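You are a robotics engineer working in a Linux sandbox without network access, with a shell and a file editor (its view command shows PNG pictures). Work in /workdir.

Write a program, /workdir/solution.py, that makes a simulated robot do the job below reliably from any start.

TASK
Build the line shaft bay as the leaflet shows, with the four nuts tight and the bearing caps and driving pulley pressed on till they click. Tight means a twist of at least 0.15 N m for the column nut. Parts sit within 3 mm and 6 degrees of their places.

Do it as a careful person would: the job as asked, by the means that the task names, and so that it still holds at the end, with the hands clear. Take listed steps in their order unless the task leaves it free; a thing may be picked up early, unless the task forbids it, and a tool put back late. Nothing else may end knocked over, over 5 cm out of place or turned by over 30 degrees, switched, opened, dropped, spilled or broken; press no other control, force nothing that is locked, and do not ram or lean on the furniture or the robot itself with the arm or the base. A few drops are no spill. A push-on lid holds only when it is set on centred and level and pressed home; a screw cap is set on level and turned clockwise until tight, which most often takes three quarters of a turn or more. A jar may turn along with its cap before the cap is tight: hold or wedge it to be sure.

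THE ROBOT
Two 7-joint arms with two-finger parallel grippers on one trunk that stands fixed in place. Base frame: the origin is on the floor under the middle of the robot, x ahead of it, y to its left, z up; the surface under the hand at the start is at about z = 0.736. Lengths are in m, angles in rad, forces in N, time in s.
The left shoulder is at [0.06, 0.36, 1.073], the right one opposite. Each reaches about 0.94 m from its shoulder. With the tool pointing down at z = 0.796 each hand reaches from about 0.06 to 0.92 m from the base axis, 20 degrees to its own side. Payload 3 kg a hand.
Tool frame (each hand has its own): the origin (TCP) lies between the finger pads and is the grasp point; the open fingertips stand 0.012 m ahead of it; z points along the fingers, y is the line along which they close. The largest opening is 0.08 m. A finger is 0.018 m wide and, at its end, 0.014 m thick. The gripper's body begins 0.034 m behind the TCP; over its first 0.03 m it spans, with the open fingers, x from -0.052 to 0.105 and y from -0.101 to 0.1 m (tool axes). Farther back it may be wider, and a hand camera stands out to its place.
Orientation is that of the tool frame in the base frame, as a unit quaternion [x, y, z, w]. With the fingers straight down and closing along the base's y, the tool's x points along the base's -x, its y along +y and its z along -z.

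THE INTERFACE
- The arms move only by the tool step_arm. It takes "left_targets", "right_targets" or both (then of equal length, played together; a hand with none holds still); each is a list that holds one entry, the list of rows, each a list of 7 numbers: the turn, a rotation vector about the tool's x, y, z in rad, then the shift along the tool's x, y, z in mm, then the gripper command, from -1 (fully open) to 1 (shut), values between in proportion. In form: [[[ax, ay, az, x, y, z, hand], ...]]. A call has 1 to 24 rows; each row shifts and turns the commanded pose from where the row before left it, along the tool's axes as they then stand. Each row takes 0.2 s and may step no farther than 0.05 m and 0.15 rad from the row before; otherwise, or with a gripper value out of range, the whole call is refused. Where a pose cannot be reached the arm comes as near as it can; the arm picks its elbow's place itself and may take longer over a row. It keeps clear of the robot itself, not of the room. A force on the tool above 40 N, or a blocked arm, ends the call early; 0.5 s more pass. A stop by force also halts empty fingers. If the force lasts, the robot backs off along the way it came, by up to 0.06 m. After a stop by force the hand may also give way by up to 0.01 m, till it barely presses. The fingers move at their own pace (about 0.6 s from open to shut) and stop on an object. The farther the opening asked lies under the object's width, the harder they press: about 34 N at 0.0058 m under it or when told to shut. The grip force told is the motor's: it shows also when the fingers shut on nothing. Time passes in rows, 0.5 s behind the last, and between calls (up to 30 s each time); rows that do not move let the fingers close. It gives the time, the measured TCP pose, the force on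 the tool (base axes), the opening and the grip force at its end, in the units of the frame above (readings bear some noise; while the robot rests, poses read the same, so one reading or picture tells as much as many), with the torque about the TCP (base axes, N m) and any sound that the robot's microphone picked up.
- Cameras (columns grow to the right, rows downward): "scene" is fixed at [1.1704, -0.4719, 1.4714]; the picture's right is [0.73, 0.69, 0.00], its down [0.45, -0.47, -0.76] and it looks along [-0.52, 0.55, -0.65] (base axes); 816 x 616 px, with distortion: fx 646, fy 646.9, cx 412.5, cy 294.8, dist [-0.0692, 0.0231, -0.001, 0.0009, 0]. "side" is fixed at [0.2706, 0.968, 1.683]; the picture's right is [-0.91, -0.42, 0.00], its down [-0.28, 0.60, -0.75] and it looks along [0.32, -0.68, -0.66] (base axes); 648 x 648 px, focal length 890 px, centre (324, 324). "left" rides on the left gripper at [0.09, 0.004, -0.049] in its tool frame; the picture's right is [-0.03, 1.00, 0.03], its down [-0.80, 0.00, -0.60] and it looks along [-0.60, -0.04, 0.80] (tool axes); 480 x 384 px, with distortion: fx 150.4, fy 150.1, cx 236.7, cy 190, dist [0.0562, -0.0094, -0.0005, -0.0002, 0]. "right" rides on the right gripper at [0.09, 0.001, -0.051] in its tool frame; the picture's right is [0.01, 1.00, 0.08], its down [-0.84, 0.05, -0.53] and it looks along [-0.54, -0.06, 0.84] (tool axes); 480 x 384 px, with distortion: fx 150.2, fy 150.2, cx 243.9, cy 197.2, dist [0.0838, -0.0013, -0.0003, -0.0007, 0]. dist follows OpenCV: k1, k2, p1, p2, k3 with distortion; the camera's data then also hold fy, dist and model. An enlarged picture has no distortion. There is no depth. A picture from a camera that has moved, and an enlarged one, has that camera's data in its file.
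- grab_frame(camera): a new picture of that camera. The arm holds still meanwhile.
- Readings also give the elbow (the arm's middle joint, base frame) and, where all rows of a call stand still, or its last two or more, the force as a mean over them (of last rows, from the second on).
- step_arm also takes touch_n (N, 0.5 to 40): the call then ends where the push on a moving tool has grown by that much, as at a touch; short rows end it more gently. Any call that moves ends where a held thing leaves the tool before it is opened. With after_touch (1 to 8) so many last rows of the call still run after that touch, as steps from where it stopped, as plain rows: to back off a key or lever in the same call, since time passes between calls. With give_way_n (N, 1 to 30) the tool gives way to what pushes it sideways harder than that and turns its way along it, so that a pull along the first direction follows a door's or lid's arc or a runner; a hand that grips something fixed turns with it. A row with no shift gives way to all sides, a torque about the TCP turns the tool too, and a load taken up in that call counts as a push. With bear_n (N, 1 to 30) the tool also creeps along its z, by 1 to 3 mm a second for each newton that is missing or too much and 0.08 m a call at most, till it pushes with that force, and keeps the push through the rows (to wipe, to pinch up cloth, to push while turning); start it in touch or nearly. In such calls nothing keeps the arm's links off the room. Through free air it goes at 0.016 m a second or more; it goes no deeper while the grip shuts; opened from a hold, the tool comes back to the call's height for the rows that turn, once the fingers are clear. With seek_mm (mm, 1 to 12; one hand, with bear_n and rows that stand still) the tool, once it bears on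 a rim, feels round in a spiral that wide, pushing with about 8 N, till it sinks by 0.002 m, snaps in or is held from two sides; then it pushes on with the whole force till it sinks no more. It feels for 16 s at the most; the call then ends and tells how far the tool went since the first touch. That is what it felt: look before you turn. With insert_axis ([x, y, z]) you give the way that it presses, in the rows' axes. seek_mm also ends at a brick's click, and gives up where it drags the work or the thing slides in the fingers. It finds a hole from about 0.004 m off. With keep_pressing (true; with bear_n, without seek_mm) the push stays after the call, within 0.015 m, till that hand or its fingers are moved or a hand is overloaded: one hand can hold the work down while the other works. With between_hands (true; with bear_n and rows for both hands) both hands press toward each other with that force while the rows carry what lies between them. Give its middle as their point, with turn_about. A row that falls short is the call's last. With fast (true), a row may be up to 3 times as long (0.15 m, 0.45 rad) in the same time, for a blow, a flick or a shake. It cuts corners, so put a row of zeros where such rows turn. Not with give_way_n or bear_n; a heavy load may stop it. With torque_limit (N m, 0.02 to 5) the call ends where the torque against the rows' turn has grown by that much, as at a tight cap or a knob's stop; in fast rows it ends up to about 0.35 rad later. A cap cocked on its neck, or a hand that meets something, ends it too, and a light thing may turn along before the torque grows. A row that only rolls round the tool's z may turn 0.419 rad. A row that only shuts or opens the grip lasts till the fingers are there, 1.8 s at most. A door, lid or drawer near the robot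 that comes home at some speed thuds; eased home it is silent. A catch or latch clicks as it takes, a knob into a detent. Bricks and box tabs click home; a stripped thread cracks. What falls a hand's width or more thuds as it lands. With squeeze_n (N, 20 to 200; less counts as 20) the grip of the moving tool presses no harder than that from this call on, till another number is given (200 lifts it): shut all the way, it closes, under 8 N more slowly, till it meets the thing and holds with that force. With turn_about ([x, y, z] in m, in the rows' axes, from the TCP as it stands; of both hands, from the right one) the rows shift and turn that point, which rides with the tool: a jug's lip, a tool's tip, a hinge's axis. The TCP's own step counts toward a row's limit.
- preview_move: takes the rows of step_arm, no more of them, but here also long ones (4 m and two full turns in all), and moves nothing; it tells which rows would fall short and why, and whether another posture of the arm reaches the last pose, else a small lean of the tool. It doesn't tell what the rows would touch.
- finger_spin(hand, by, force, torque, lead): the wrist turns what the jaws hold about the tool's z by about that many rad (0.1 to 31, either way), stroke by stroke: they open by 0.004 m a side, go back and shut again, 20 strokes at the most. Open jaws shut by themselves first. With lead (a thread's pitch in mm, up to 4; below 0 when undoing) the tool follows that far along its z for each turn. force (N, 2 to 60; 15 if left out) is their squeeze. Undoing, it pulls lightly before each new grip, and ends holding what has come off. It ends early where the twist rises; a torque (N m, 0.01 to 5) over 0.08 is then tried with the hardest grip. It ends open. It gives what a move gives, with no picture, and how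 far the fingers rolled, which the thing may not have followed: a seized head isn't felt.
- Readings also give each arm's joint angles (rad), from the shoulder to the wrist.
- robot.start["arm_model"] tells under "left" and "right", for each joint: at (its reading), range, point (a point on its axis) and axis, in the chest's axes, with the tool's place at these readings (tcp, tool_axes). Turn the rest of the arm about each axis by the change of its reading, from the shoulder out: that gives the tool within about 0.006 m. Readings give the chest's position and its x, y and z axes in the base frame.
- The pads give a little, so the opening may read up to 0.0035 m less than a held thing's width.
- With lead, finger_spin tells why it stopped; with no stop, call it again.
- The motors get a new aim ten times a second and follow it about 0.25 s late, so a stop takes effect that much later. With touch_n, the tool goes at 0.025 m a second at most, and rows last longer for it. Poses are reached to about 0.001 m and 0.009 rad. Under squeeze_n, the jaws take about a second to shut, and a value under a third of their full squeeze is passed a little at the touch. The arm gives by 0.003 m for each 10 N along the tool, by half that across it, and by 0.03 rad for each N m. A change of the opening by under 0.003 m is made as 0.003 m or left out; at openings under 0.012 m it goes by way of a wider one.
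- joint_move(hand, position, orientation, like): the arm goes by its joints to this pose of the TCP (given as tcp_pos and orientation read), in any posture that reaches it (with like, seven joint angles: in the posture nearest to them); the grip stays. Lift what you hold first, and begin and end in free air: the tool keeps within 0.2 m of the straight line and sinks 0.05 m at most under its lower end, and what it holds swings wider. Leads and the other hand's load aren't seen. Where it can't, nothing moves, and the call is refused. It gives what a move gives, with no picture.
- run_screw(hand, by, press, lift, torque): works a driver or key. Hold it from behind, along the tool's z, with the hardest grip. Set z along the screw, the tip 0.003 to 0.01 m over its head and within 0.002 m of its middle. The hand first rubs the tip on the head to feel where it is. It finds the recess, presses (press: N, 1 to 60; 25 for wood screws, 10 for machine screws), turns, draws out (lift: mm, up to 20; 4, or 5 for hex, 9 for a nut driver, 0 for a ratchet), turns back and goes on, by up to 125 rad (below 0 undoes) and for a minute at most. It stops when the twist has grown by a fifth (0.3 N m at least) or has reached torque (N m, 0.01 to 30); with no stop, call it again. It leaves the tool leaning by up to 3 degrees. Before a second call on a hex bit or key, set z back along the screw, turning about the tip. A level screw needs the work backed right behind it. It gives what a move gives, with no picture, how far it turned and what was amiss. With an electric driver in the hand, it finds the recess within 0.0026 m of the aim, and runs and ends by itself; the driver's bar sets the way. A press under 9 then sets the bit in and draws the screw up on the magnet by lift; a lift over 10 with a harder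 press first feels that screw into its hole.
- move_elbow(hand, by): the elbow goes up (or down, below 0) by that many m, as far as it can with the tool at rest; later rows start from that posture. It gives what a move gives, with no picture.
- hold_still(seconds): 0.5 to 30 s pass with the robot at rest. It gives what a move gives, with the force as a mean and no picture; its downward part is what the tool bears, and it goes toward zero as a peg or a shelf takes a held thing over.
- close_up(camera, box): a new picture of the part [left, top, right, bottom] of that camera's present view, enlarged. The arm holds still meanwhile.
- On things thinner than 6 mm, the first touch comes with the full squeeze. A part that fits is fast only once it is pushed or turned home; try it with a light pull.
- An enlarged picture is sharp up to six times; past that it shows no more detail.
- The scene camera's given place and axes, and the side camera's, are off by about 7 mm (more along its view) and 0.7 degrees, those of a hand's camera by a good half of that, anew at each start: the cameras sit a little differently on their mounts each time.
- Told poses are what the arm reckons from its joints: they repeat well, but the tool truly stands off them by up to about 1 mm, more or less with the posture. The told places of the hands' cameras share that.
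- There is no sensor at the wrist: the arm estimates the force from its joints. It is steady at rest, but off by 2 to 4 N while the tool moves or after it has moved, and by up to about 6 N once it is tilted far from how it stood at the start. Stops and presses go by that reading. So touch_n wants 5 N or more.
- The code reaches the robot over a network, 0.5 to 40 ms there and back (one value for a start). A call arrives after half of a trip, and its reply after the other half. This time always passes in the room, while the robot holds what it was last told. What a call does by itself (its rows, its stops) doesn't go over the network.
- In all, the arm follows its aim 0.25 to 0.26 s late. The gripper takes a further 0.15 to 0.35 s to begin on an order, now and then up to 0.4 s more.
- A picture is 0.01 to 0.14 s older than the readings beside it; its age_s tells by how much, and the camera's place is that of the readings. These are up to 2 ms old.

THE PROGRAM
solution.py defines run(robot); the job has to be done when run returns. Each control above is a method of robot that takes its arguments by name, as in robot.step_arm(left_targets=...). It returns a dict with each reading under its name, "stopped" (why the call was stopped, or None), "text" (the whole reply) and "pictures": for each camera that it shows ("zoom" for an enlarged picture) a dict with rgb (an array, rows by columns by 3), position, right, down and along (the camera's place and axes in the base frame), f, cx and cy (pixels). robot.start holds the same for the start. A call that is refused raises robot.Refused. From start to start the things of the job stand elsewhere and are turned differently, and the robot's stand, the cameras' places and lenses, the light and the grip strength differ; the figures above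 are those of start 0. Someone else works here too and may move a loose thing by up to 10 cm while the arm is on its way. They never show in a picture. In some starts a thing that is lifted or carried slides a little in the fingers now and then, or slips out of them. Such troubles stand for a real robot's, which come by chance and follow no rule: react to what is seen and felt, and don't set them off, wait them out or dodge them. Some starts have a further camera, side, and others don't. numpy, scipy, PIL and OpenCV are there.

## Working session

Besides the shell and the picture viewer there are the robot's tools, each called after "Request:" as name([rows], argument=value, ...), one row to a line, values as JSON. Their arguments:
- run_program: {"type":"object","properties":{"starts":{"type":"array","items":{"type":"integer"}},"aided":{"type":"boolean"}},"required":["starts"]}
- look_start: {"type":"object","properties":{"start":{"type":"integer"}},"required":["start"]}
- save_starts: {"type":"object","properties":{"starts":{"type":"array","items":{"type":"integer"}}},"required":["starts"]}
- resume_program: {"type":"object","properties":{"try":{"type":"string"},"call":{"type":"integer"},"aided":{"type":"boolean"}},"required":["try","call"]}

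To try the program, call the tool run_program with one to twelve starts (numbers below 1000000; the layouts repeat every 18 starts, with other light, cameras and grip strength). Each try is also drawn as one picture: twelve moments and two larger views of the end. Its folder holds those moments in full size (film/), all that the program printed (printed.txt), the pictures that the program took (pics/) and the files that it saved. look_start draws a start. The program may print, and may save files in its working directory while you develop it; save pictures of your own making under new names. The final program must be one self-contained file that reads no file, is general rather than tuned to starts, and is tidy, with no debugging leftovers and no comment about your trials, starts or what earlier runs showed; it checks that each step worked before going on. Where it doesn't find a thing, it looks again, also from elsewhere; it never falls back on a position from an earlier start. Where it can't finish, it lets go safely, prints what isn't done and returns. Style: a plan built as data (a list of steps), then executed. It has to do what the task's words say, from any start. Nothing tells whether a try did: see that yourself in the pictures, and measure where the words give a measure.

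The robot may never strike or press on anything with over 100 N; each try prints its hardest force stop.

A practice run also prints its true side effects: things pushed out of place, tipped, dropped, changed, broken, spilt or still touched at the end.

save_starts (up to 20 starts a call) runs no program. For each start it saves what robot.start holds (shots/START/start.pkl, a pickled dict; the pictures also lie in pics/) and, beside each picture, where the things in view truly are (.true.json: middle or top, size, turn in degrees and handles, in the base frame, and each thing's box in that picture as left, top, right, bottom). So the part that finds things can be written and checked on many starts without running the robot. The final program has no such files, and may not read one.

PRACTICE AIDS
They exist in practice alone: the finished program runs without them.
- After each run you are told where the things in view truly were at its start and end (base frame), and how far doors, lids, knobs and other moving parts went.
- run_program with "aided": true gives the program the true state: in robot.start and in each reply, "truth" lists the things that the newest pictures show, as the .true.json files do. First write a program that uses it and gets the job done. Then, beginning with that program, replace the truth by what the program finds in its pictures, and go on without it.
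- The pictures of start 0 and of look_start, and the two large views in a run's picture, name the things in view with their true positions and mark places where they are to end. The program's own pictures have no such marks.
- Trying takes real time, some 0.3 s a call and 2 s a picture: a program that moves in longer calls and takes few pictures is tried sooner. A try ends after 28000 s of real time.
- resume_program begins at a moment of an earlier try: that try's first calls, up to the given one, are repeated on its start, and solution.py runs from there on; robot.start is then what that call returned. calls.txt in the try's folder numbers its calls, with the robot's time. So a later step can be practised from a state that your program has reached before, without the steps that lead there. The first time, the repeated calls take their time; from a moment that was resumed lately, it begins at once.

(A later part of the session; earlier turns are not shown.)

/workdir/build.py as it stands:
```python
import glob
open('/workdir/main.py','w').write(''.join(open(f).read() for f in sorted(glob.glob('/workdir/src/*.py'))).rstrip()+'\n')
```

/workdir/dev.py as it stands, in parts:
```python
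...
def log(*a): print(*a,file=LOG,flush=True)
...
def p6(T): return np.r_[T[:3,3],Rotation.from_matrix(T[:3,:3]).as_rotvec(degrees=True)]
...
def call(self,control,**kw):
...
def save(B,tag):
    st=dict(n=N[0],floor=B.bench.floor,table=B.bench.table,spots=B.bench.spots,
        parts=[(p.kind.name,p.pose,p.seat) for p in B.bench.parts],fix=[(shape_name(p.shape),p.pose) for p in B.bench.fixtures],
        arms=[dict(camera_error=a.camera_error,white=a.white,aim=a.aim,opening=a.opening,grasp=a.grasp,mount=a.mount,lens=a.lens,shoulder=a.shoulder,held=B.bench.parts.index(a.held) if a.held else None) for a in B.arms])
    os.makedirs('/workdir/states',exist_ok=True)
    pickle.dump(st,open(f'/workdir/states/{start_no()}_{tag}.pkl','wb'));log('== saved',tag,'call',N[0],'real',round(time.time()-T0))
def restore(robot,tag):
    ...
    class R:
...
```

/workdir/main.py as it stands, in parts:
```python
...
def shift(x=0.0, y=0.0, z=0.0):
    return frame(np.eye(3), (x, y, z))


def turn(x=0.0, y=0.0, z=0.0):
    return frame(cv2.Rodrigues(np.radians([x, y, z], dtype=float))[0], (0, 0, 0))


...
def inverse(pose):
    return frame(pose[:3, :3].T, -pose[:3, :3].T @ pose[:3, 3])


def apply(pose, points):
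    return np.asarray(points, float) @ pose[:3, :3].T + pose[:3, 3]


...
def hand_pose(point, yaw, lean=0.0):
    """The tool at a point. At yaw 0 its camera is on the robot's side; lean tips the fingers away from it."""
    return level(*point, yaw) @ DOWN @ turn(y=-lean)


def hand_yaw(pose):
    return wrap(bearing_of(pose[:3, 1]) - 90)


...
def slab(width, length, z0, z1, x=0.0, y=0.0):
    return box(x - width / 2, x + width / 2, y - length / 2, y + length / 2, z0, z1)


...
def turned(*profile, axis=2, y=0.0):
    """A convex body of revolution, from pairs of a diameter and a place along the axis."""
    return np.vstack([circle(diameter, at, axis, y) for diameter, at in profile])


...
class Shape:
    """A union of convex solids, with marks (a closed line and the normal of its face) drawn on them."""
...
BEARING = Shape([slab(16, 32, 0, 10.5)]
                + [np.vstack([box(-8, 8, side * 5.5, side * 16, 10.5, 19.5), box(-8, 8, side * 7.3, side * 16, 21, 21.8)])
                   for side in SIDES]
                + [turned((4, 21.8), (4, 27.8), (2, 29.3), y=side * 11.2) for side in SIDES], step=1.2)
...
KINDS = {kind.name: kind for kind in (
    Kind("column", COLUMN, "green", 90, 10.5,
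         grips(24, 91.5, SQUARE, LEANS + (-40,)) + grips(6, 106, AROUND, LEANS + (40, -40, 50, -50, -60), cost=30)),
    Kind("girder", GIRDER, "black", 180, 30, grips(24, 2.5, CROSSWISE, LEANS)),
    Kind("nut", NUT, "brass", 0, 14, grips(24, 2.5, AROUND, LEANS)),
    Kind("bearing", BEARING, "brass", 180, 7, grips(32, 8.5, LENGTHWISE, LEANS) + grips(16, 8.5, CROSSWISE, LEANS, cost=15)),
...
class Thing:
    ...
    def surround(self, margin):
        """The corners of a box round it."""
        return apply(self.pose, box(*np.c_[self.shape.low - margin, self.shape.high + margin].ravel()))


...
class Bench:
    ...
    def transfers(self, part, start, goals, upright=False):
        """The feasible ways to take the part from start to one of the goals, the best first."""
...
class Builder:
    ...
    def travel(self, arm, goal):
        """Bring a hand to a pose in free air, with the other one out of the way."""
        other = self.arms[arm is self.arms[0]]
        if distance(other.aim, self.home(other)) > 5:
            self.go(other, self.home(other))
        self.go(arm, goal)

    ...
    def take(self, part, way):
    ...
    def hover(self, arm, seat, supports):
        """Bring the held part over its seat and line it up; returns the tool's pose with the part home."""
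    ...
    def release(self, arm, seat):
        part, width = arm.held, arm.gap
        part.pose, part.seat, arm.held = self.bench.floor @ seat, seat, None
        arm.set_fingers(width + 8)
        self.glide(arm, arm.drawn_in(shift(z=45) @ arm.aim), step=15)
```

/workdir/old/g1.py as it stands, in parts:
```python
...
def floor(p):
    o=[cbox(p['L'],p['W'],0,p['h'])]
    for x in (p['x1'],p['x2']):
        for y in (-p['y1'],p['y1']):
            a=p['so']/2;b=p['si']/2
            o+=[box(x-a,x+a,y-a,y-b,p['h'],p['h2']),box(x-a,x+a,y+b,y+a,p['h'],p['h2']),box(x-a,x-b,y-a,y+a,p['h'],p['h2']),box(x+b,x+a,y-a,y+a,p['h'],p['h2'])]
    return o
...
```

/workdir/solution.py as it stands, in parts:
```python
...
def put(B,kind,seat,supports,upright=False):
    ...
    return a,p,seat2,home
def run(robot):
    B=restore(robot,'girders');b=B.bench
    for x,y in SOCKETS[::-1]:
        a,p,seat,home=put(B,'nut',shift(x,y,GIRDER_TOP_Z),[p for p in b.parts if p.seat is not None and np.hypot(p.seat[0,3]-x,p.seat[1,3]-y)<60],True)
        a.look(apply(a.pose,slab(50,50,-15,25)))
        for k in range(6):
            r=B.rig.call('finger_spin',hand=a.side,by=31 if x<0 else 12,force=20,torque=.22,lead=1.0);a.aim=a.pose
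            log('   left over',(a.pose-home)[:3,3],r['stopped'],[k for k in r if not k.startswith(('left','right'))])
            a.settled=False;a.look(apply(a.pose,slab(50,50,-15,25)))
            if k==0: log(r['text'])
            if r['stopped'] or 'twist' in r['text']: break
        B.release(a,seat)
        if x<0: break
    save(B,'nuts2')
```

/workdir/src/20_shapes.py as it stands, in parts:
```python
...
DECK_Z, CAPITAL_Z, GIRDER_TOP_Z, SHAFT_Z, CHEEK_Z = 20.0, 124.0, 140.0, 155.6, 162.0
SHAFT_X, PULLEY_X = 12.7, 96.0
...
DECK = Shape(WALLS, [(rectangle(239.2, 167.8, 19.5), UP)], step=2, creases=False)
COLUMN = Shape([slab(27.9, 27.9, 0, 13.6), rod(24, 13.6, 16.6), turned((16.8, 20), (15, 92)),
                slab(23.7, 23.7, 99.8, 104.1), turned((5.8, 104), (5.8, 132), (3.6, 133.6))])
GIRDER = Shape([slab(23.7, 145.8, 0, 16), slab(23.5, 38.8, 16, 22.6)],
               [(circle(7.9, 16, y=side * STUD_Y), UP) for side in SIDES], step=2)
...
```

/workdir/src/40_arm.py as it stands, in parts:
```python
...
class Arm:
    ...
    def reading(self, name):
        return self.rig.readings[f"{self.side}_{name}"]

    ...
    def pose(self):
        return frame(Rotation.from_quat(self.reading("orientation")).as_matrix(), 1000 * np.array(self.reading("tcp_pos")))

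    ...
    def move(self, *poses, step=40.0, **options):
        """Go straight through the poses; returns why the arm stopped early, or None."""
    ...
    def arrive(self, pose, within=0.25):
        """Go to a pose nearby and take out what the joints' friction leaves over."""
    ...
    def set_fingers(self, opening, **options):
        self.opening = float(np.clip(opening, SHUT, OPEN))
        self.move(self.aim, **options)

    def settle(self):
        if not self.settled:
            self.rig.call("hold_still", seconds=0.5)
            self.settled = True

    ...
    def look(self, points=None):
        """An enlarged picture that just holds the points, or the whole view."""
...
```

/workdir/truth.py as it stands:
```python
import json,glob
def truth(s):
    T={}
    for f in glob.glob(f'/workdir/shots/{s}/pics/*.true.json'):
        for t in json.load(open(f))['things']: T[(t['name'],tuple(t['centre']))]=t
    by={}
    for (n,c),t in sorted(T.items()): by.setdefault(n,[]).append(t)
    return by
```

View /workdir/v/a.png

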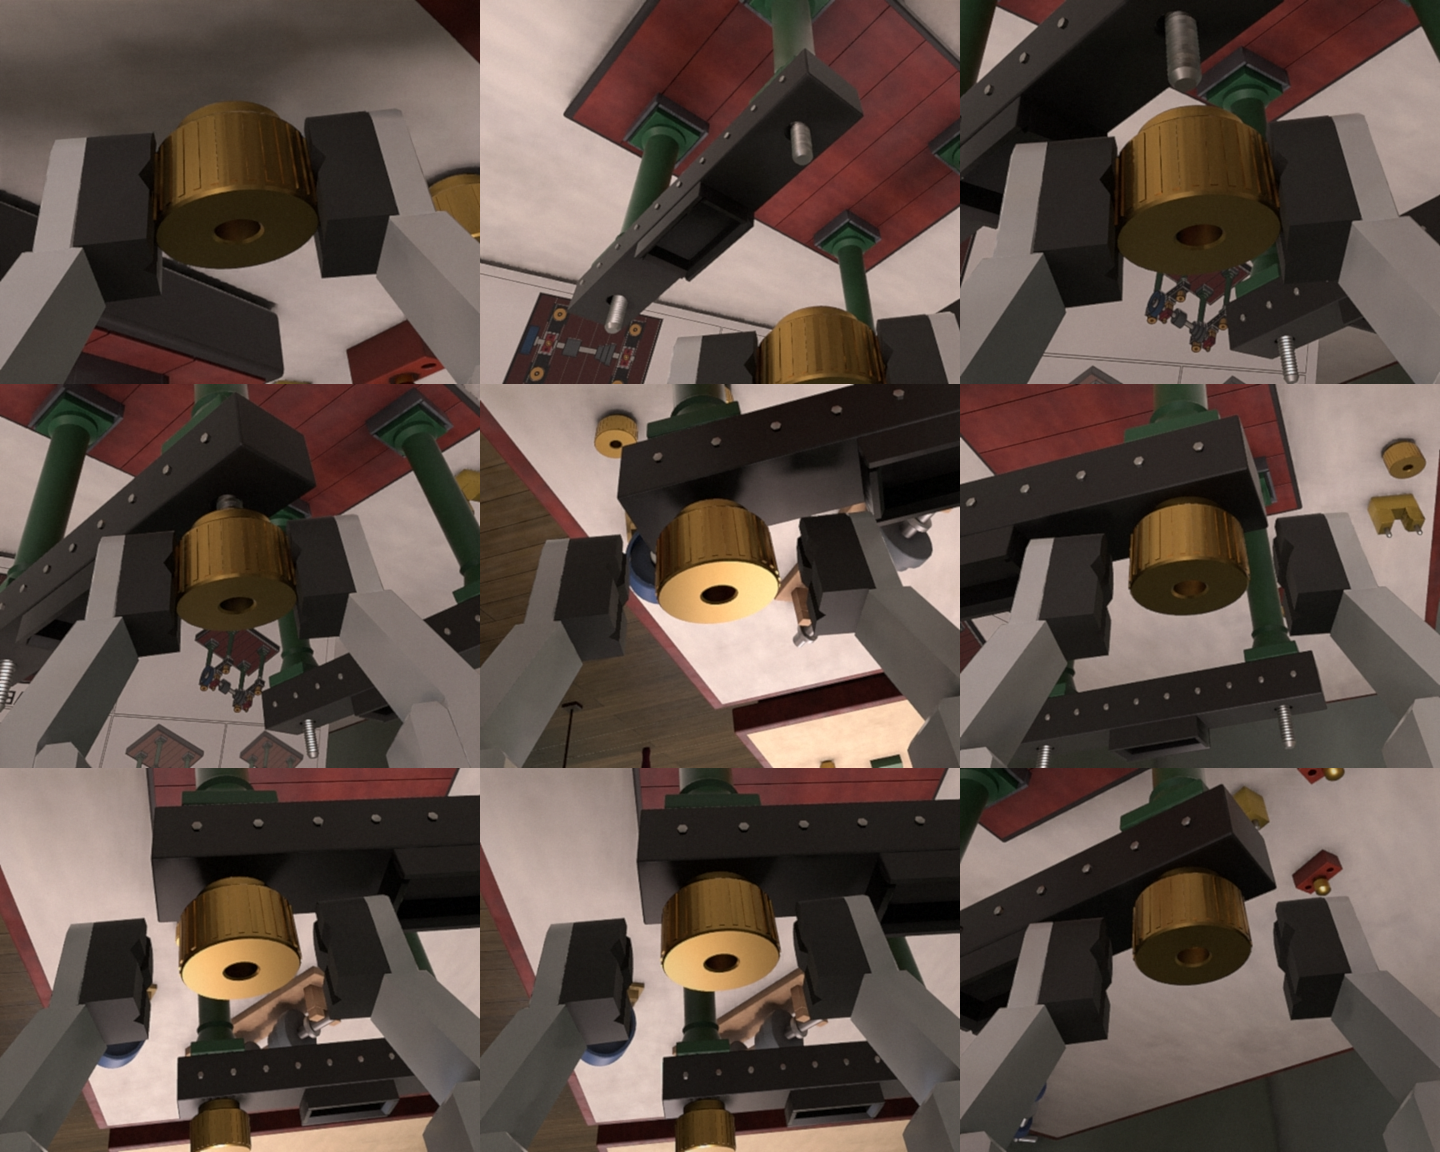

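```bash
cd /workdir
tail -1 runs/010_start16/log.txt
python - <<'EOF'
s=open('/workdir/src/20_shapes.py').read()
i=s.index('COLUMN =');j=s.index('GIRDER =')
s=s[:i]+'''COLUMN = Shape([slab(27.9, 27.9, 0, 13.6), turned((24, 13), (24, 16.6), (16, 20.5)), turned((16.9, 15), (14.8, 101)),
                turned((14, 90), (22, 99.9)), slab(23.7, 23.7, 99.8, 104.1), turned((5.8, 103), (5.8, 132), (3.6, 133.6))])
'''+s[j:]
open('/workdir/src/20_shapes.py','w').write(s)
s=open('/workdir/solution.py').read()
s=s[:s.index('def run')]+'''def run(robot):
    B=restore(robot,'nuts2');b=B.bench;a=B.arms[1]
    log(robot.start.get('truth'))
    a.move(shift(z=-45-6)@a.aim,step=10)
    for tq in (.22,.3,.45,.7):
        r=B.rig.call('finger_spin',hand=a.side,by=3,force=20,torque=tq,lead=1.0);a.aim=a.pose
    a.opening=40;a.move(shift(z=50)@a.aim)
    def sup(kind,x=None): return [p for p in b.parts if p.seat is not None and p.kind.name==kind and (x is None or abs(p.seat[0,3]-x)<1)]
    for x in (-75,75):
        a,p,seat,home=put(B,'bearing',shift(x,0,GIRDER_TOP_Z),sup('girder',x));B.release(a,seat)
    a,p,seat,home=put(B,'shaft',shift(SHAFT_X,0,SHAFT_Z),sup('bearing'));B.release(a,shift(SHAFT_X,0,SHAFT_Z))
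    save(B,'shaft')
    for x in (-75,75):
        a,p,seat,home=put(B,'cap',shift(x,0,CHEEK_Z),sup('bearing',x))
        for n in (12,20,30):
            r=B.rig.call('step_arm',**{a.side+'_targets':[[[0,0,0,0,0,0,1]]*8]},bear_n=n);a.aim=a.pose;a.settled=False
            log('   left over',(a.pose-home)[:3,3],[k for k in r if not k.startswith(('left','right'))])
            a.look(apply(a.pose,slab(50,50,-15,25)))
        B.release(a,seat)
    save(B,'caps')
'''
open('/workdir/solution.py','w').write(s)
EOF
python build.py
```

```text
== saved nuts2 call 369 real 626
```

Request:
resume_program(try="010_start16", call=369)

```text
start 16: the program crashed; ended at 851 s after 60 calls; force stops 0; side effects: none; picture: runs/011_start16/film.png
truly, at the start (base frame, m): bay floor middle [0.719, -0.096, 0.764], turned -93.0 degrees; bay column middle [0.861, 0.118, 0.816], turned -135.0 degrees; bay column middle [0.857, 0.185, 0.816], turned -134.0 degrees; bay column middle [0.759, -0.298, 0.816], turned -106.0 degrees; bay column middle [0.892, -0.348, 0.816], turned -110.0 degrees; bay girder middle [0.767, 0.234, 0.76], turned -86.0 degrees; shaft bearing middle [0.695, 0.097, 0.763], turned -72.0 degrees; bay girder middle [0.768, 0.341, 0.76], turned -116.0 degrees; shaft bearing middle [0.573, 0.078, 0.763], turned 75.0 degrees; line shaft middle [0.699, -0.441, 0.781], turned 141.0 degrees; column nut middle [0.562, -0.069, 0.757], turned -131.0 degrees; column nut middle [0.564, 0.019, 0.757], turned -59.0 degrees; column nut middle [0.646, -0.253, 0.757], turned -109.0 degrees; column nut middle [0.586, -0.253, 0.757], turned -110.0 degrees; bearing cap middle [0.632, 0.088, 0.761], turned -82.0 degrees; bearing cap middle [0.679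, 0.185, 0.761], turned 113.0 degrees
truly, at the end (base frame, m): bay floor middle [0.719, -0.096, 0.764], turned -93.0 degrees; bay column middle [0.661, -0.169, 0.836], turned 176.0 degrees; bay column middle [0.668, -0.019, 0.836], turned 176.0 degrees; bay column middle [0.778, -0.024, 0.836], turned -3.0 degrees; bay column middle [0.771, -0.174, 0.836], turned -92.0 degrees; bay girder middle [0.716, -0.171, 0.885], turned -92.0 degrees; shaft bearing middle [0.695, 0.096, 0.763], turned -73.0 degrees; bay girder middle [0.723, -0.021, 0.885], turned -93.0 degrees; shaft bearing middle [0.723, -0.021, 0.908], turned 87.0 degrees; line shaft middle [0.699, -0.441, 0.782], turned 141.0 degrees; column nut middle [0.661, -0.169, 0.898], turned -151.0 degrees; column nut middle [0.564, 0.019, 0.757], turned -59.0 degrees; column nut middle [0.646, -0.253, 0.757], turned -109.0 degrees; column nut middle [0.668, -0.019, 0.898], turned -103.0 degrees; bearing cap middle [0.632, 0.088, 0.761], turned -82.0 degrees; bearing cap middle [0.679, 0.185, 0.761], turned 113.0 degrees
Traceback (most recent call last):
  File "solution.py", line 24, in run
    a,p,seat,home=put(B,'bearing',shift(x,0,GIRDER_TOP_Z),sup('girder',x));B.release(a,seat)
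                  ~~~^^^^^^^^^^^^^^^^^^^^^^^^^^^^^^^^^^^^^^^^^^^^^^^^^^^^^
  File "solution.py", line 11, in put
    B.take(p,w);home=B.hover(w.arm,seat2,supports);a=w.arm
    ~~~~~~^^^^^
  File "/workdir/main.py", line 918, in take
    self.glide(arm, shift(z=20) @ arm.aim, step=10)
    ~~~~~~~~~~^^^^^^^^^^^^^^^^^^^^^^^^^^^^^^^^^^^^^
  File "/workdir/main.py", line 829, in glide
    raise Trouble(f"the {arm.side} arm was stopped: {stopped}")
main.Trouble: the left arm was stopped: stopped in row 2 (left hand): the held thing left the tool; the commanded pose is now the measured one
```

```bash
cd /workdir && grep -v "hold \|go<travel\|arrive\|fit.*sight<take" runs/011_start16/log.txt | cut -c1-330 | head -70; tail -12 runs/011_start16/log.txt | cut -c1-250
```

```text
None
#370 t705 step r run<_run_code<_run_module_as_main  p[668.4 -19.7 908.3] e[ 0.7 -0.2  3.9] F[0.9 0.4 5.8] g44.2 
#371 t724 fing r run<_run_code<_run_module_as_main {'hand': 'right', 'by': 3, 'force': 20, 'torque': 0.22, 'lead': 1.0} p[667.6 -20.1 908.7] e[-0.1 -0.6  4.3] F[ 1.   0.1 -2.2] g36.1 fingers rolled: 3.002 | strokes: 3
#372 t743 fing r run<_run_code<_run_module_as_main {'hand': 'right', 'by': 3, 'force': 20, 'torque': 0.3, 'lead': 1.0} p[668.1 -20.3 908.5] e[ 0.5 -0.2 -0.2] F[ 2.   1.4 -2.5] g36.5 fingers rolled: 3.002 | strokes: 3
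#373 t767 fing r run<_run_code<_run_module_as_main {'hand': 'right', 'by': 3, 'force': 20, 'torque': 0.45, 'lead': 1.0} p[667.9 -20.3 908.4] e[-0.2  0.  -0.1] F[ 0.7  1.2 -0.7] g37.2 fingers rolled: 3.002 | strokes: 3
#374 t791 fing r run<_run_code<_run_module_as_main {'hand': 'right', 'by': 3, 'force': 20, 'torque': 0.7, 'lead': 1.0} p[668.2 -20.  908. ] e[ 0.3  0.3 -0.4] F[ 0.8  1.  -1.4] g36.9 fingers rolled: 3.002 | strokes: 3
#375 t792 step r run<_run_code<_run_module_as_main  p[667.6 -20.3 958.2] e[-0.6 -0.3  0.2] F[ 0.5 -0.3 -0.8] g39.9 
>> bearing [-75.   0. 140.] right cost 2 width 32 [  0.    0.   20.5   0.  180.    0. ] [573.  78. 749.]
#378 t798 step r set_fingers<take<put  p[573.2  78.6 849.3] e[ 0.2  0.6 -0.2] F[-0.9  0.1 -0.5] g53.9 
#381 t800 step r take<put<run  p[574.   78.1 803.4] e[ 0.43  0.44 -0.72] F[ 2.3  0.3 -1. ] g53.9 
#391 t810 step r set_fingers<take<put  p[572.5  77.2 769.8] e[-0.1  -0.05 -0.03] F[ 0.7  1.1 -0.4] g31.7 
#393 t812 step r take<put<run  p[573.   76.7 789. ] e[ 0.4  -0.55 -0.83] F[ 0.6  0.6 -1. ] g31.7 
   fit5 sight_held<take<put BEARING met 0.82 len 266 x [-0.52 -0.31  0.11 -0.07  0.02 -0.05]
   fit6 sight_seat<hover<put GIRDER met 0.64 len 286 x [-0.75  0.16 -0.47  0.    0.   -0.41]
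#400 t818 step r hover<put<run  p[723.1 -22.9 926.2] e[-0.1  -0.56 -0.09] F[ 0.7  0.1 -0.5] g31.7 
   fit7 sight_held<hover<put BEARING met 0.77 len 291 x [-0.01 -0.26  0.17 -0.14  1.15  0.  ]
   fit8 sight_seat<hover<put GIRDER met 0.66 len 529 x [-0.88  0.3  -0.29  0.    0.   -0.41]
#411 t827 step r put<run<_run_code {'touch_n': 7} p[723.  -21.9 914.6] e[-0.36  0.17  6.64] F[ 0.5 -0.4  0.1] g31.7 stopped in row 4 (right hand): the force on the tool changed by as much as was asked; the commanded pose now lies on the row's line, as far along as the tool got
   left over [-0.07  0.32  4.96]
#413 t829 step r set_fingers<release<run  p[723.  -21.9 914.6] e[0. 0. 0.] F[ 0.5 -0.2  0.2] g39.7 
#414 t830 step r release<run<_run_code  p[722.5 -23.  959.8] e[-0.5 -1.1  0.2] F[ 0.5  0.1 -0.3] g39.7 
>> bearing [ 75.   0. 140.] left cost 72 width 16 [   0.      0.     23.39  110.4  -110.4    29.58] [695.  97. 749.]
#419 t842 step l set_fingers<take<put  p[693.1  95.3 849.6] e[-1.9  -1.7  -2.79] F[-0.3  1.7  1.1] g37.7 
#422 t844 step l take<put<run  p[692.4  95.2 804.3] e[-2.44 -1.5  -2.66] F[-0.3  1.5  3.7] g37.7 
#427 t849 step l set_fingers<take<put  p[695.   96.6 771.6] e[-2.82 -1.67 -3.16] F[-0.1  1.8  0.6] g15.7 
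#429 t851 step l take<put<run  p[694.7  96.7 791.4] e[-3.12 -1.57 -3.36] F[ 1.4 -1.3 -0.8] g0.0 stopped in row 2 (left hand): the held thing left the tool; the commanded pose is now the measured one
#420 t843 hold l look<sight<take {'seconds': 0.5} p[693.1  95.3 849.6] e[-1.9  -1.7  -2.79] F[-0.5  1.7  1.1] g37.7 
   fit9 sight<take<put BEARING met 0.83 len 284 x [-0.16 -0.3  -0.44  0.    0.    0.42]
   fit10 sight<take<put BEARING met 0.83 len 284 x [-0.16 -0.3  -0.43  0.    0.   -2.55]
   fit11 sight<take<put BEARING met 0.83 len 284 x [-0.16  0.7  -0.44  0.    0.    3.4 ]
#422 t844 step l take<put<run  p[692.4  95.2 804.3] e[-2.44 -1.5  -2.66] F[-0.3  1.5  3.7] g37.7 
#423 t845 hold l look<sight<take {'seconds': 0.5} p[692.2  95.1 803.9] e[-2.64 -1.6  -3.06] F[0.  1.2 2.6] g37.7 
   fit12 sight<take<put BEARING met 0.78 len 562 x [ 0.06 -0.09 -0.28  0.    0.   -0.04]
#425 t846 step l arrive<take<put  p[695.   96.7 772. ] e[-2.82 -1.57 -2.76] F[-0.3  1.7  1.2] g37.7 
#426 t848 hold l arrive<take<put {'seconds': 0.5} p[694.9  96.6 771.6] e[-2.92 -1.67 -3.16] F[-0.4  2.   0.6] g37.7 
#427 t849 step l set_fingers<take<put  p[695.   96.6 771.6] e[-2.82 -1.67 -3.16] F[-0.1  1.8  0.6] g15.7 
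#428 t850 hold l take<put<run {'seconds': 0.5} p[695.   96.6 771.6] e[-2.82 -1.67 -3.16] F[-0.3  1.8  0.8] g15.7 
#429 t851 step l take<put<run  p[694.7  96.7 791.4] e[-3.12 -1.57 -3.36] F[ 1.4 -1.3 -0.8] g0.0 stopped in row 2 (left hand): the held thing left the tool; the commanded pose is now the measured one
```

```bash
cd /workdir/runs/011_start16 && python - <<'EOF'
import cv2,numpy as np,glob
ims=[cv2.imread(f'ov/{k:03d}.png')[:,-480:] for k in (6,7,8,12)]
f=sorted(glob.glob('film/*'));print(f[-4:])
cv2.imwrite('/workdir/v/a.png',np.vstack([np.hstack(ims[:2]),np.hstack(ims[2:])]))
EOF
cd /workdir; cat > solution.py <<'EOF'
import sys
sys.path.insert(0,'/workdir')
from dev import *
def run(robot):
    B=restore(robot,'nuts2');b=B.bench;a=B.arms[1]
    for q in B.arms: q.aim=q.pose
    l=B.arms[0];l.opening=38;l.move(shift(z=120)@l.aim);l.opening=80
    b.parts.append(Thing(BEARING,b.floor@shift(-75,0,145),KINDS['bearing'],shift(-75,0,145)))
    G=b.floor@shift(-75,0,145)
    for yaw in (0,-90):
        B.travel(a,hand_pose(G[:3,3]+(0,0,50),yaw));a.look(apply(G,slab(50,60,-15,30)))
    a.set_fingers(0);a.move(hand_pose(G[:3,3]+(0,11.2,44),-90));a.move(shift(z=-10)@a.aim,step=2,touch_n=15);a.move(shift(z=30)@a.aim);a.look(apply(G,slab(50,60,-15,30)))
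    a.set_fingers(38)
    P=np.array([667.8,-19.5,909.5])
    B.travel(a,hand_pose(P+(0,0,40),60));a.arrive(hand_pose(P,60));a.set_fingers(0,squeeze_n=200);a.settle()
    M=lambda:log('     M',a.reading('moment'),'yaw %.2f aim %.2f'%(hand_yaw(a.pose),hand_yaw(a.aim)),a.reading('gripper_force'))
    M()
    for k in range(8):
        a.move(a.aim@turn(z=.7 if k<5 else 5));M();a.settle();M()
    a.set_fingers(38);M();a.settle();M()
    for k in range(2): a.move(a.aim@turn(z=5));a.settle();M()
    for k in range(2): a.move(a.aim@turn(z=-5));a.settle();M()
    a.set_fingers(0);M()
    for tl in (.15,.25,.4):
        a.move(a.aim@turn(z=-1),a.aim@turn(z=20),torque_limit=tl);M();a.settle();M();a.set_fingers(38);M();a.set_fingers(0)
    a.set_fingers(38);a.move(shift(z=50)@a.aim)
EOF
```

```text
['film/08_700s.png', 'film/09_743s.png', 'film/10_835s.png', 'film/11_851s.png']
```

View /workdir/v/a.png

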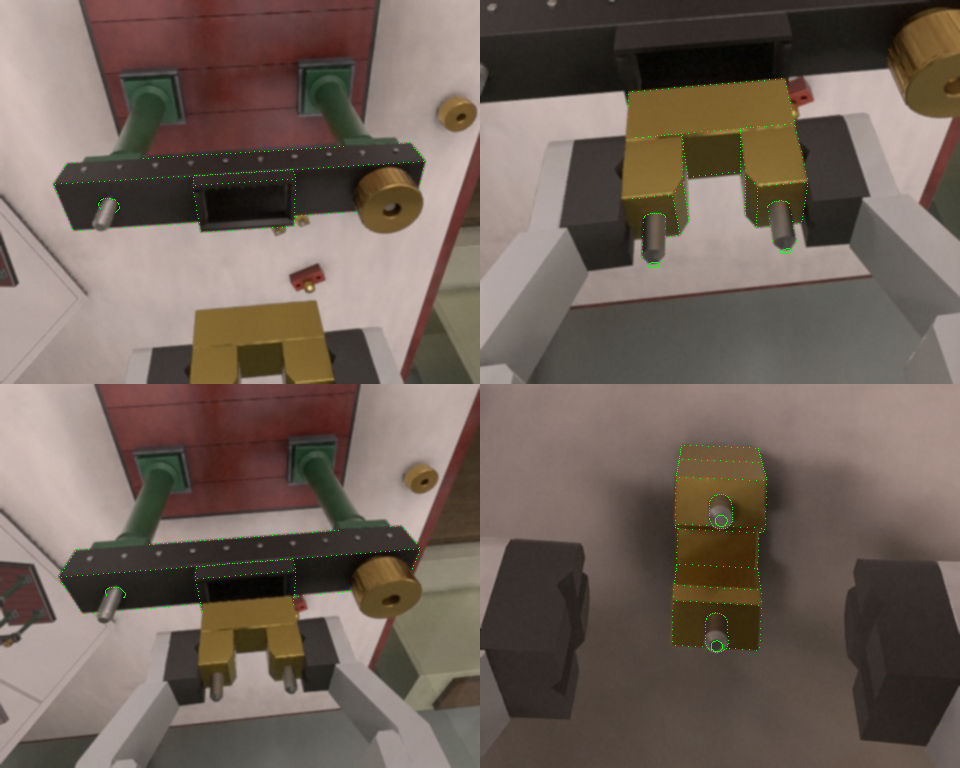

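Request:
resume_program(try="011_start16", call=429)

```text
start 16: the program ran to its end; ended at 928 s after 69 calls; force stops 0; side effects: none; picture: runs/012_start16/film.png
truly, at the start (base frame, m): bay floor middle [0.719, -0.096, 0.764], turned -93.0 degrees; bay column middle [0.861, 0.118, 0.816], turned -135.0 degrees; bay column middle [0.857, 0.185, 0.816], turned -134.0 degrees; bay column middle [0.759, -0.298, 0.816], turned -106.0 degrees; bay column middle [0.892, -0.348, 0.816], turned -110.0 degrees; bay girder middle [0.767, 0.234, 0.76], turned -86.0 degrees; shaft bearing middle [0.695, 0.097, 0.763], turned -72.0 degrees; bay girder middle [0.768, 0.341, 0.76], turned -116.0 degrees; shaft bearing middle [0.573, 0.078, 0.763], turned 75.0 degrees; line shaft middle [0.699, -0.441, 0.781], turned 141.0 degrees; column nut middle [0.562, -0.069, 0.757], turned -131.0 degrees; column nut middle [0.564, 0.019, 0.757], turned -59.0 degrees; column nut middle [0.646, -0.253, 0.757], turned -109.0 degrees; column nut middle [0.586, -0.253, 0.757], turned -110.0 degrees; bearing cap middle [0.632, 0.088, 0.761], turned -82.0 degrees; bearing cap middle [0.679, 0.185, 0.761], turned 113.0 degrees
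truly, at the end (base frame, m): bay floor middle [0.719, -0.096, 0.764], turned -93.0 degrees; bay column middle [0.661, -0.169, 0.836], turned 176.0 degrees; bay column middle [0.668, -0.019, 0.836], turned 176.0 degrees; bay column middle [0.778, -0.024, 0.836], turned -3.0 degrees; bay column middle [0.771, -0.174, 0.836], turned -92.0 degrees; bay girder middle [0.716, -0.171, 0.885], turned -92.0 degrees; shaft bearing middle [0.697, 0.096, 0.763], turned -70.0 degrees; bay girder middle [0.723, -0.021, 0.885], turned -93.0 degrees; shaft bearing middle [0.723, -0.021, 0.908], turned 87.0 degrees; line shaft middle [0.699, -0.441, 0.782], turned 141.0 degrees; column nut middle [0.661, -0.169, 0.898], turned -151.0 degrees; column nut middle [0.564, 0.019, 0.757], turned -59.0 degrees; column nut middle [0.646, -0.253, 0.757], turned -109.0 degrees; column nut middle [0.668, -0.019, 0.898], turned -108.0 degrees; bearing cap middle [0.632, 0.088, 0.761], turned -82.0 degrees; bearing cap middle [0.679, 0.185, 0.761], turned 113.0 degrees
```

```bash
cd /workdir/runs/012_start16 && grep "touch_n\|     M\|torque_limit\|set_fingers" log.txt | cut -c1-230 | sed 's/<_run_code<_run_module_as_main//'; cd pics; python - <<'EOF'
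import glob,sys,cv2,numpy as np
f=sorted(glob.glob('*zoom*.png'))
cv2.imwrite('/workdir/v/a.png',np.hstack([(255*(cv2.imread(x)/255)**.55).astype(np.uint8) for x in f[-3:]]))
EOF
```

```text
#380 t868 step r set_fingers<run<_run_code  p[721.6 -20.3 945. ] e[-1.21  1.72  1.12] F[ 0.4  1.7 -1.7] g0.0 
#382 t870 step r run {'touch_n': 15} p[721.7  -9.1 929.4] e[-1.11  1.72  1.52] F[ 0.  -0.1 -0.4] g0.0 
#386 t873 step r set_fingers<run<_run_code  p[721.4  -9.1 959.4] e[-1.41  1.72  1.52] F[ 0.7 -0.2 -1.6] g38.0 
#396 t886 step r set_fingers<run<_run_code {'squeeze_n': 200} p[667.8 -19.4 909.9] e[-1.4  1.   1.3] F[ 2.  -0.5 -0.3] g22.7 
     M [0.09, 0.25, 0.06] yaw 60.00 aim 60.00 31.3
     M [0.05, 0.26, 0.22] yaw 59.90 aim 59.30 30.9
     M [0.06, 0.26, 0.2] yaw 59.84 aim 59.30 31.1
     M [0.06, 0.2, 0.3] yaw 59.33 aim 58.60 31.0
     M [0.07, 0.21, 0.23] yaw 59.08 aim 58.60 30.6
     M [0.1, 0.18, 0.28] yaw 58.57 aim 57.90 30.9
     M [0.11, 0.19, 0.2] yaw 58.41 aim 57.90 31.2
     M [0.09, 0.15, 0.28] yaw 57.90 aim 57.20 31.1
     M [0.11, 0.15, 0.21] yaw 57.80 aim 57.20 31.1
     M [0.08, 0.17, 0.32] yaw 57.23 aim 56.50 30.6
     M [0.08, 0.18, 0.23] yaw 57.23 aim 56.50 31.7
     M [0.06, 0.24, 0.26] yaw 52.10 aim 51.50 30.8
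     M [0.06, 0.24, 0.17] yaw 51.95 aim 51.50 30.7
     M [-0.02, 0.05, 0.25] yaw 47.03 aim 46.50 31.0
     M [-0.02, 0.06, 0.21] yaw 46.92 aim 46.50 30.9
     M [-0.02, 0.01, 0.2] yaw 42.20 aim 41.50 31.1
     M [-0.04, 0.1, 0.1] yaw 41.94 aim 41.50 30.8
#414 t903 step r set_fingers<run<_run_code  p[668.  -19.4 909.9] e[-1.2  1.   1.3] F[ 1.1  0.7 -1.7] g38.2 
     M [0.02, 0.12, -0.04] yaw 41.84 aim 41.50 0.1
     M [0.02, 0.1, -0.04] yaw 41.84 aim 41.50 0.1
     M [-0.02, 0.11, -0.05] yaw 36.83 aim 36.50 0.1
     M [-0.02, 0.2, 0.01] yaw 31.47 aim 31.50 0.0
     M [0.27, 0.04, 0.1] yaw 36.83 aim 36.50 0.1
     M [0.09, 0.16, 0.11] yaw 41.69 aim 41.50 0.0
#424 t912 step r set_fingers<run<_run_code  p[668.  -19.1 909.9] e[-1.2  1.3  1.3] F[ 1.9 -0.6 -0.4] g23.2 
     M [0.13, 0.2, 0.13] yaw 41.69 aim 41.50 30.9
#425 t913 step r run {'torque_limit': 0.15} p[668.3 -19.4 910.1] e[-0.9  1.   1.5] F[ 3.6  0.5 -1. ] g22.9 
     M [-0.18, 0.41, 0.44] yaw 22.37 aim 21.50 30.7
     M [-0.18, 0.4, 0.36] yaw 22.26 aim 21.50 30.6
#427 t916 step r set_fingers<run<_run_code  p[668.3 -19.5 910.1] e[-0.9  0.9  1.5] F[ 2.9  1.  -1.1] g38.0 
     M [-0.18, 0.42, 0.16] yaw 21.79 aim 21.50 0.1
#428 t917 step r set_fingers<run<_run_code  p[668.4 -19.5 910.1] e[-0.8  0.9  1.5] F[ 3.   0.9 -1.2] g22.9 
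#429 t918 step r run {'torque_limit': 0.25} p[668.5 -19.6 910.1] e[-0.7  0.8  1.5] F[ 0.1  0.9 -0.5] g22.9 
     M [-0.1, 0.01, 0.14] yaw 1.60 aim 1.50 31.2
     M [-0.08, 0.03, 0.1] yaw 1.60 aim 1.50 31.0
#431 t920 step r set_fingers<run<_run_code  p[668.5 -19.7 910.2] e[-0.7  0.7  1.6] F[-0.1  1.3 -0.6] g37.8 
     M [-0.09, 0.0, 0.11] yaw 1.60 aim 1.50 0.1
#432 t921 step r set_fingers<run<_run_code  p[668.5 -19.7 910.2] e[-0.7  0.7  1.6] F[ 0.   1.  -0.6] g22.8 
#433 t923 step r run {'torque_limit': 0.4} p[667.9 -19.2 910.2] e[-1.3  1.2  1.6] F[-0.4  0.1 -1.1] g23.3 
     M [-0.24, 0.13, 0.2] yaw -18.06 aim -18.50 30.8
     M [-0.26, 0.14, 0.17] yaw -18.06 aim -18.50 31.4
#435 t925 step r set_fingers<run<_run_code  p[667.9 -19.2 910.2] e[-1.3  1.2  1.6] F[ 0.9  0.9 -1.4] g38.2 
     M [-0.12, 0.04, 0.14] yaw -18.06 aim -18.50 0.0
#436 t926 step r set_fingers<run<_run_code  p[667.9 -19.3 910.2] e[-1.3  1.1  1.6] F[ 0.2  0.9 -1.6] g23.2 
#437 t927 step r set_fingers<run<_run_code  p[667.9 -19.3 910.3] e[-1.3  1.1  1.7] F[ 0.7  1.2 -1.7] g38.2 
```

View /workdir/v/a.png

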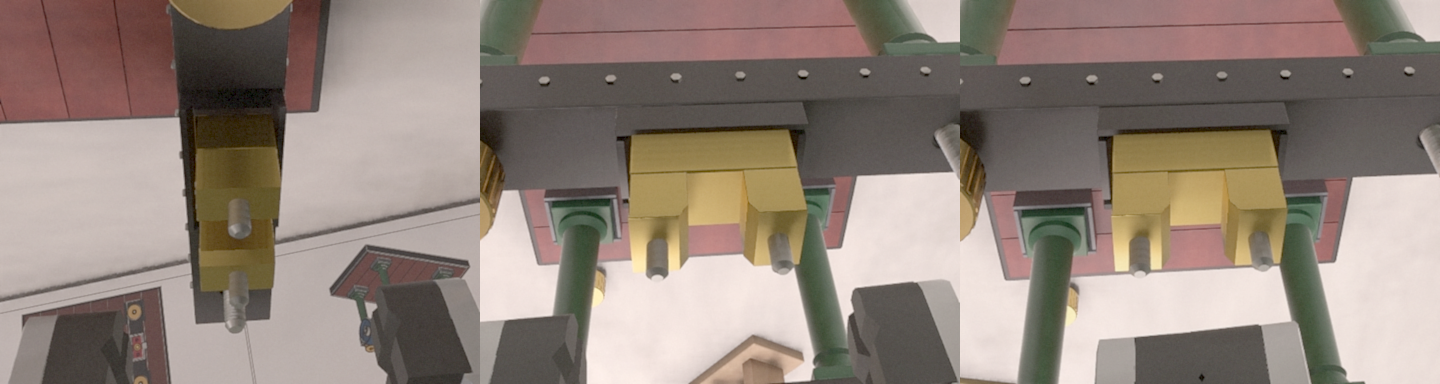

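```bash
cd /workdir; sed -n '409,415p' runs/011_start16/calls.txt | cut -c1-150; cat > solution.py <<'EOF'
import sys
sys.path.insert(0,'/workdir')
from dev import *
def run(robot):
    B=restore(robot,'nuts2');b=B.bench;a=B.arms[1];N[0]=412
    for q in B.arms: q.aim=q.pose
    a.opening=0
    def still(n,**k):
        r=B.rig.call('step_arm',**{a.side+'_targets':[[[0,0,0,0,0,0,1]]*n]},**k);a.aim=a.pose;a.settled=False
    still(6,bear_n=8)
    still(6,bear_n=10,seek_mm=2)
    still(6,bear_n=20)
    a.set_fingers(40);a.move(shift(z=40)@a.aim);a.look(apply(a.pose,slab(50,60,30,70)))
    b.parts.append(Thing(BEARING,b.floor@shift(-75,0,145),KINDS['bearing'],shift(-75,0,145)))
    a.set_fingers(38)
    P=np.array([667.8,-19.5,909.5])
    B.travel(a,hand_pose(P+(0,0,40),60));a.arrive(hand_pose(P,60))
    for g,sq in ((38,200),(0,200),(38,200),(0,200),(0,20)):
        a.set_fingers(g,squeeze_n=sq);R=[];gf=a.reading('gripper_force')
        for k in range(10):
            r=B.rig.robot.step_arm(right_targets=[[[0,0,.14,0,0,0,1-g/40]]]);R.append(r['right_moment'][2]);a.aim=a.aim@turn(z=np.degrees(.14))
        log(g,sq,gf,R,np.mean(R).round(3))
        a.set_fingers(38);a.move(a.aim@turn(z=-np.degrees(1.4)))
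        r=B.rig.call('grab_frame',camera='right');log([t for t in r.get('truth',[]) if 'nut' in t['name'] and t['centre'][2]>.85][-1:])
    a.move(shift(z=50)@a.aim)
EOF
```

```text
409 825.0 s hold_still
410 825.8 s step_arm
411 827.2 s step_arm
412 828.2 s hold_still
413 829.4 s step_arm
414 830.5 s step_arm
415 831.9 s step_arm
```

Request:
resume_program(try="011_start16", call=412, aided=true)

```text
start 16: the program ran to its end; ended at 924 s after 88 calls; force stops 0; side effects: none; picture: runs/013_start16/film.png
truly, at the start (base frame, m): bay floor middle [0.719, -0.096, 0.764], turned -93.0 degrees; bay column middle [0.861, 0.118, 0.816], turned -135.0 degrees; bay column middle [0.857, 0.185, 0.816], turned -134.0 degrees; bay column middle [0.759, -0.298, 0.816], turned -106.0 degrees; bay column middle [0.892, -0.348, 0.816], turned -110.0 degrees; bay girder middle [0.767, 0.234, 0.76], turned -86.0 degrees; shaft bearing middle [0.695, 0.097, 0.763], turned -72.0 degrees; bay girder middle [0.768, 0.341, 0.76], turned -116.0 degrees; shaft bearing middle [0.573, 0.078, 0.763], turned 75.0 degrees; line shaft middle [0.699, -0.441, 0.781], turned 141.0 degrees; column nut middle [0.562, -0.069, 0.757], turned -131.0 degrees; column nut middle [0.564, 0.019, 0.757], turned -59.0 degrees; column nut middle [0.646, -0.253, 0.757], turned -109.0 degrees; column nut middle [0.586, -0.253, 0.757], turned -110.0 degrees; bearing cap middle [0.632, 0.088, 0.761], turned -82.0 degrees; bearing cap middle [0.679, 0.185, 0.761], turned 113.0 degrees
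truly, at the end (base frame, m): bay floor middle [0.719, -0.096, 0.764], turned -93.0 degrees; bay column middle [0.661, -0.169, 0.836], turned 176.0 degrees; bay column middle [0.668, -0.019, 0.836], turned 176.0 degrees; bay column middle [0.778, -0.024, 0.836], turned -3.0 degrees; bay column middle [0.771, -0.174, 0.836], turned -92.0 degrees; bay girder middle [0.716, -0.171, 0.885], turned -92.0 degrees; shaft bearing middle [0.695, 0.097, 0.763], turned -72.0 degrees; bay girder middle [0.723, -0.021, 0.885], turned -93.0 degrees; shaft bearing middle [0.723, -0.021, 0.904], turned 86.0 degrees; line shaft middle [0.699, -0.441, 0.782], turned 141.0 degrees; column nut middle [0.661, -0.169, 0.898], turned -151.0 degrees; column nut middle [0.564, 0.019, 0.757], turned -59.0 degrees; column nut middle [0.646, -0.253, 0.757], turned -109.0 degrees; column nut middle [0.668, -0.019, 0.898], turned -109.0 degrees; bearing cap middle [0.632, 0.088, 0.761], turned -82.0 degrees; bearing cap middle [0.679, 0.185, 0.761], turned 113.0 degrees
```

```bash
cd /workdir/runs/013_start16 && grep -v "hold \|go<travel\|arrive\|set_fing\|step r run<" log.txt | cut -c1-420 | sed 's/<_run_code<_run_module_as_main//'
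```

```text
#413 t830 step r still<run<_run_code {'bear_n': 8} p[723.6 -22.2 912.9] e[ 0.5 -0.3 -2. ] F[ 1.3 -0.2  5.8] g31.7 
#414 t847 step r still<run<_run_code {'bear_n': 10, 'seek_mm': 2} p[723.8 -21.5 910.7] e[ 0.2  0.7 -2.2] F[-0.4 -1.1  5.3] g31.7 the right tool went since the first touch: [0.0003, 0.0005, -0.0022]
#415 t848 step r still<run<_run_code {'bear_n': 20} p[724.1 -20.9 910.5] e[ 0.3  0.6 -0.2] F[-5.5 -2.8 18.9] g31.7 
38 200 0.0 [0.03, 0.14, 0.11, 0.12, 0.05, 0.0, 0.07, 0.07, 0.0, 0.04] 0.063
[{'name': 'column nut', 'centre': [0.668, -0.019, 0.898], 'size': [0.024, 0.024, 0.016], 'yaw': -103.0, 'tilt': 0, 'foot_top_z': [0.89, 0.906]}]
0 200 31.2 [0.46, 0.33, 0.25, 0.31, 0.39, 0.39, 0.14, 0.34, 0.36, 0.37] 0.334
[{'name': 'column nut', 'centre': [0.668, -0.019, 0.898], 'size': [0.024, 0.024, 0.016], 'yaw': -108.0, 'tilt': 0, 'foot_top_z': [0.89, 0.906]}]
38 200 0.1 [-0.02, 0.01, 0.01, 0.02, 0.02, 0.07, 0.12, 0.02, 0.05, 0.06] 0.036
[{'name': 'column nut', 'centre': [0.668, -0.019, 0.898], 'size': [0.024, 0.024, 0.016], 'yaw': -108.0, 'tilt': 0, 'foot_top_z': [0.89, 0.906]}]
0 200 30.7 [0.39, 0.15, 0.13, 0.08, 0.35, 0.25, 0.08, 0.24, 0.29, 0.23] 0.219
[{'name': 'column nut', 'centre': [0.668, -0.019, 0.898], 'size': [0.024, 0.024, 0.016], 'yaw': -109.0, 'tilt': 0, 'foot_top_z': [0.89, 0.906]}]
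0 20 18.1 [0.22, 0.19, 0.23, 0.1, 0.27, 0.15, 0.14, 0.13, 0.22, 0.19] 0.184
[{'name': 'column nut', 'centre': [0.668, -0.019, 0.898], 'size': [0.024, 0.024, 0.016], 'yaw': -109.0, 'tilt': 0, 'foot_top_z': [0.89, 0.906]}]
```

```bash
cd /workdir
cat > solution.py <<'EOF'
import sys
sys.path.insert(0,'/workdir')
from dev import *
def still(B,a,n=6,**k):
    r=B.rig.call('step_arm',**{a.side+'_targets':[[[0,0,0,0,0,0,1-a.opening/40]]*n]},**k);a.aim=a.pose;a.settled=False;return r
def put(B,kind,seat,supports,upright=False,press=(15,)):
    b=B.bench;K=KINDS[kind]
    goals=[b.floor@seat@S for S in K.symmetries]
    ways=[(w,p) for p in b.parts if p.kind is K and p.seat is None for w in itertools.islice(b.transfers(p,p.pose,goals,upright),1)]
    w,p=min(ways,key=lambda e:e[0].cost)
    log('>>',kind,seat[:3,3],w.arm.side,'cost',round(w.cost),'width',w.grip.width,p6(w.grip.pose),p.pose[:3,3])
    seat2=inverse(b.floor)@w.goal
    B.take(p,w);home=B.hover(w.arm,seat2,supports);a=w.arm
    a.move(shift(z=-K.depth-3.5)@a.aim,step=3,touch_n=7);a.settle()
    log('   left over',(a.pose-home)[:3,3])
    for n in press:
        r=still(B,a,bear_n=n,insert_axis=list(-a.pose[2,:3]));log('   left over',(a.pose-home)[:3,3],[k for k in r if not k.startswith(('left','right'))])
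        a.look(apply(a.pose,slab(50,50,-15,25)))
    return a,p,seat2,home
def run(robot):
    B=restore(robot,'nuts2');b=B.bench;N[0]=500
    for q in B.arms: q.aim=q.pose;q.opening=q.gap
    def sup(kind,x=None): return [p for p in b.parts if p.seat is not None and p.kind.name==kind and (x is None or abs(p.seat[0,3]-x)<1)]
    p=[p for p in b.parts if p.kind.name=='bearing' and p.pose[0,3]<600][0];p.seat=shift(-75,0,140);p.pose=b.floor@p.seat
    for k in range(3):
        try:
            a,p,seat,home=put(B,'bearing',shift(75,0,GIRDER_TOP_Z),sup('girder',75));B.release(a,seat);break
        except Trouble as e:
            log(e)
            for q in B.arms: q.held=None;q.set_fingers(40)
    a,p,seat,home=put(B,'shaft',shift(SHAFT_X,0,SHAFT_Z),sup('bearing'),press=(8,));B.release(a,shift(SHAFT_X,0,SHAFT_Z))
    save(B,'shaft')
    for x in (-75,75):
        a,p,seat,home=put(B,'cap',shift(x,0,CHEEK_Z),sup('bearing',x),press=(10,15,20,28))
        B.release(a,seat);a.look(p.surround(15))
    save(B,'caps')
EOF
```

```text
(no output)
```

Request:
resume_program(try="013_start16", call=500)

```text
start 16: the program ran to its end; ended at 1131 s after 186 calls; force stops 0; side effects: none; picture: runs/014_start16/film.png
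truly, at the start (base frame, m): bay floor middle [0.719, -0.096, 0.764], turned -93.0 degrees; bay column middle [0.861, 0.118, 0.816], turned -135.0 degrees; bay column middle [0.857, 0.185, 0.816], turned -134.0 degrees; bay column middle [0.759, -0.298, 0.816], turned -106.0 degrees; bay column middle [0.892, -0.348, 0.816], turned -110.0 degrees; bay girder middle [0.767, 0.234, 0.76], turned -86.0 degrees; shaft bearing middle [0.695, 0.097, 0.763], turned -72.0 degrees; bay girder middle [0.768, 0.341, 0.76], turned -116.0 degrees; shaft bearing middle [0.573, 0.078, 0.763], turned 75.0 degrees; line shaft middle [0.699, -0.441, 0.781], turned 141.0 degrees; column nut middle [0.562, -0.069, 0.757], turned -131.0 degrees; column nut middle [0.564, 0.019, 0.757], turned -59.0 degrees; column nut middle [0.646, -0.253, 0.757], turned -109.0 degrees; column nut middle [0.586, -0.253, 0.757], turned -110.0 degrees; bearing cap middle [0.632, 0.088, 0.761], turned -82.0 degrees; bearing cap middle [0.679, 0.185, 0.761], turned 113.0 degrees
truly, at the end (base frame, m): bay floor middle [0.719, -0.096, 0.764], turned -93.0 degrees; bay column middle [0.661, -0.169, 0.836], turned 176.0 degrees; bay column middle [0.668, -0.019, 0.836], turned 176.0 degrees; bay column middle [0.778, -0.024, 0.836], turned -3.0 degrees; bay column middle [0.771, -0.174, 0.836], turned -92.0 degrees; bay girder middle [0.716, -0.171, 0.885], turned -92.0 degrees; shaft bearing middle [0.717, -0.172, 0.904], turned 88.0 degrees; bay girder middle [0.723, -0.021, 0.885], turned -93.0 degrees; shaft bearing middle [0.723, -0.021, 0.904], turned 86.0 degrees; line shaft middle [0.719, -0.11, 0.906], turned 177.0 degrees; column nut middle [0.661, -0.169, 0.898], turned -151.0 degrees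; column nut middle [0.564, 0.019, 0.757], turned -59.0 degrees; column nut middle [0.646, -0.253, 0.757], turned -109.0 degrees; column nut middle [0.668, -0.019, 0.898], turned -109.0 degrees; bearing cap middle [0.717, -0.172, 0.924], turned -92.0 degrees; bearing cap middle [0.723, -0.021, 0.924], turned 87.0 degrees
```

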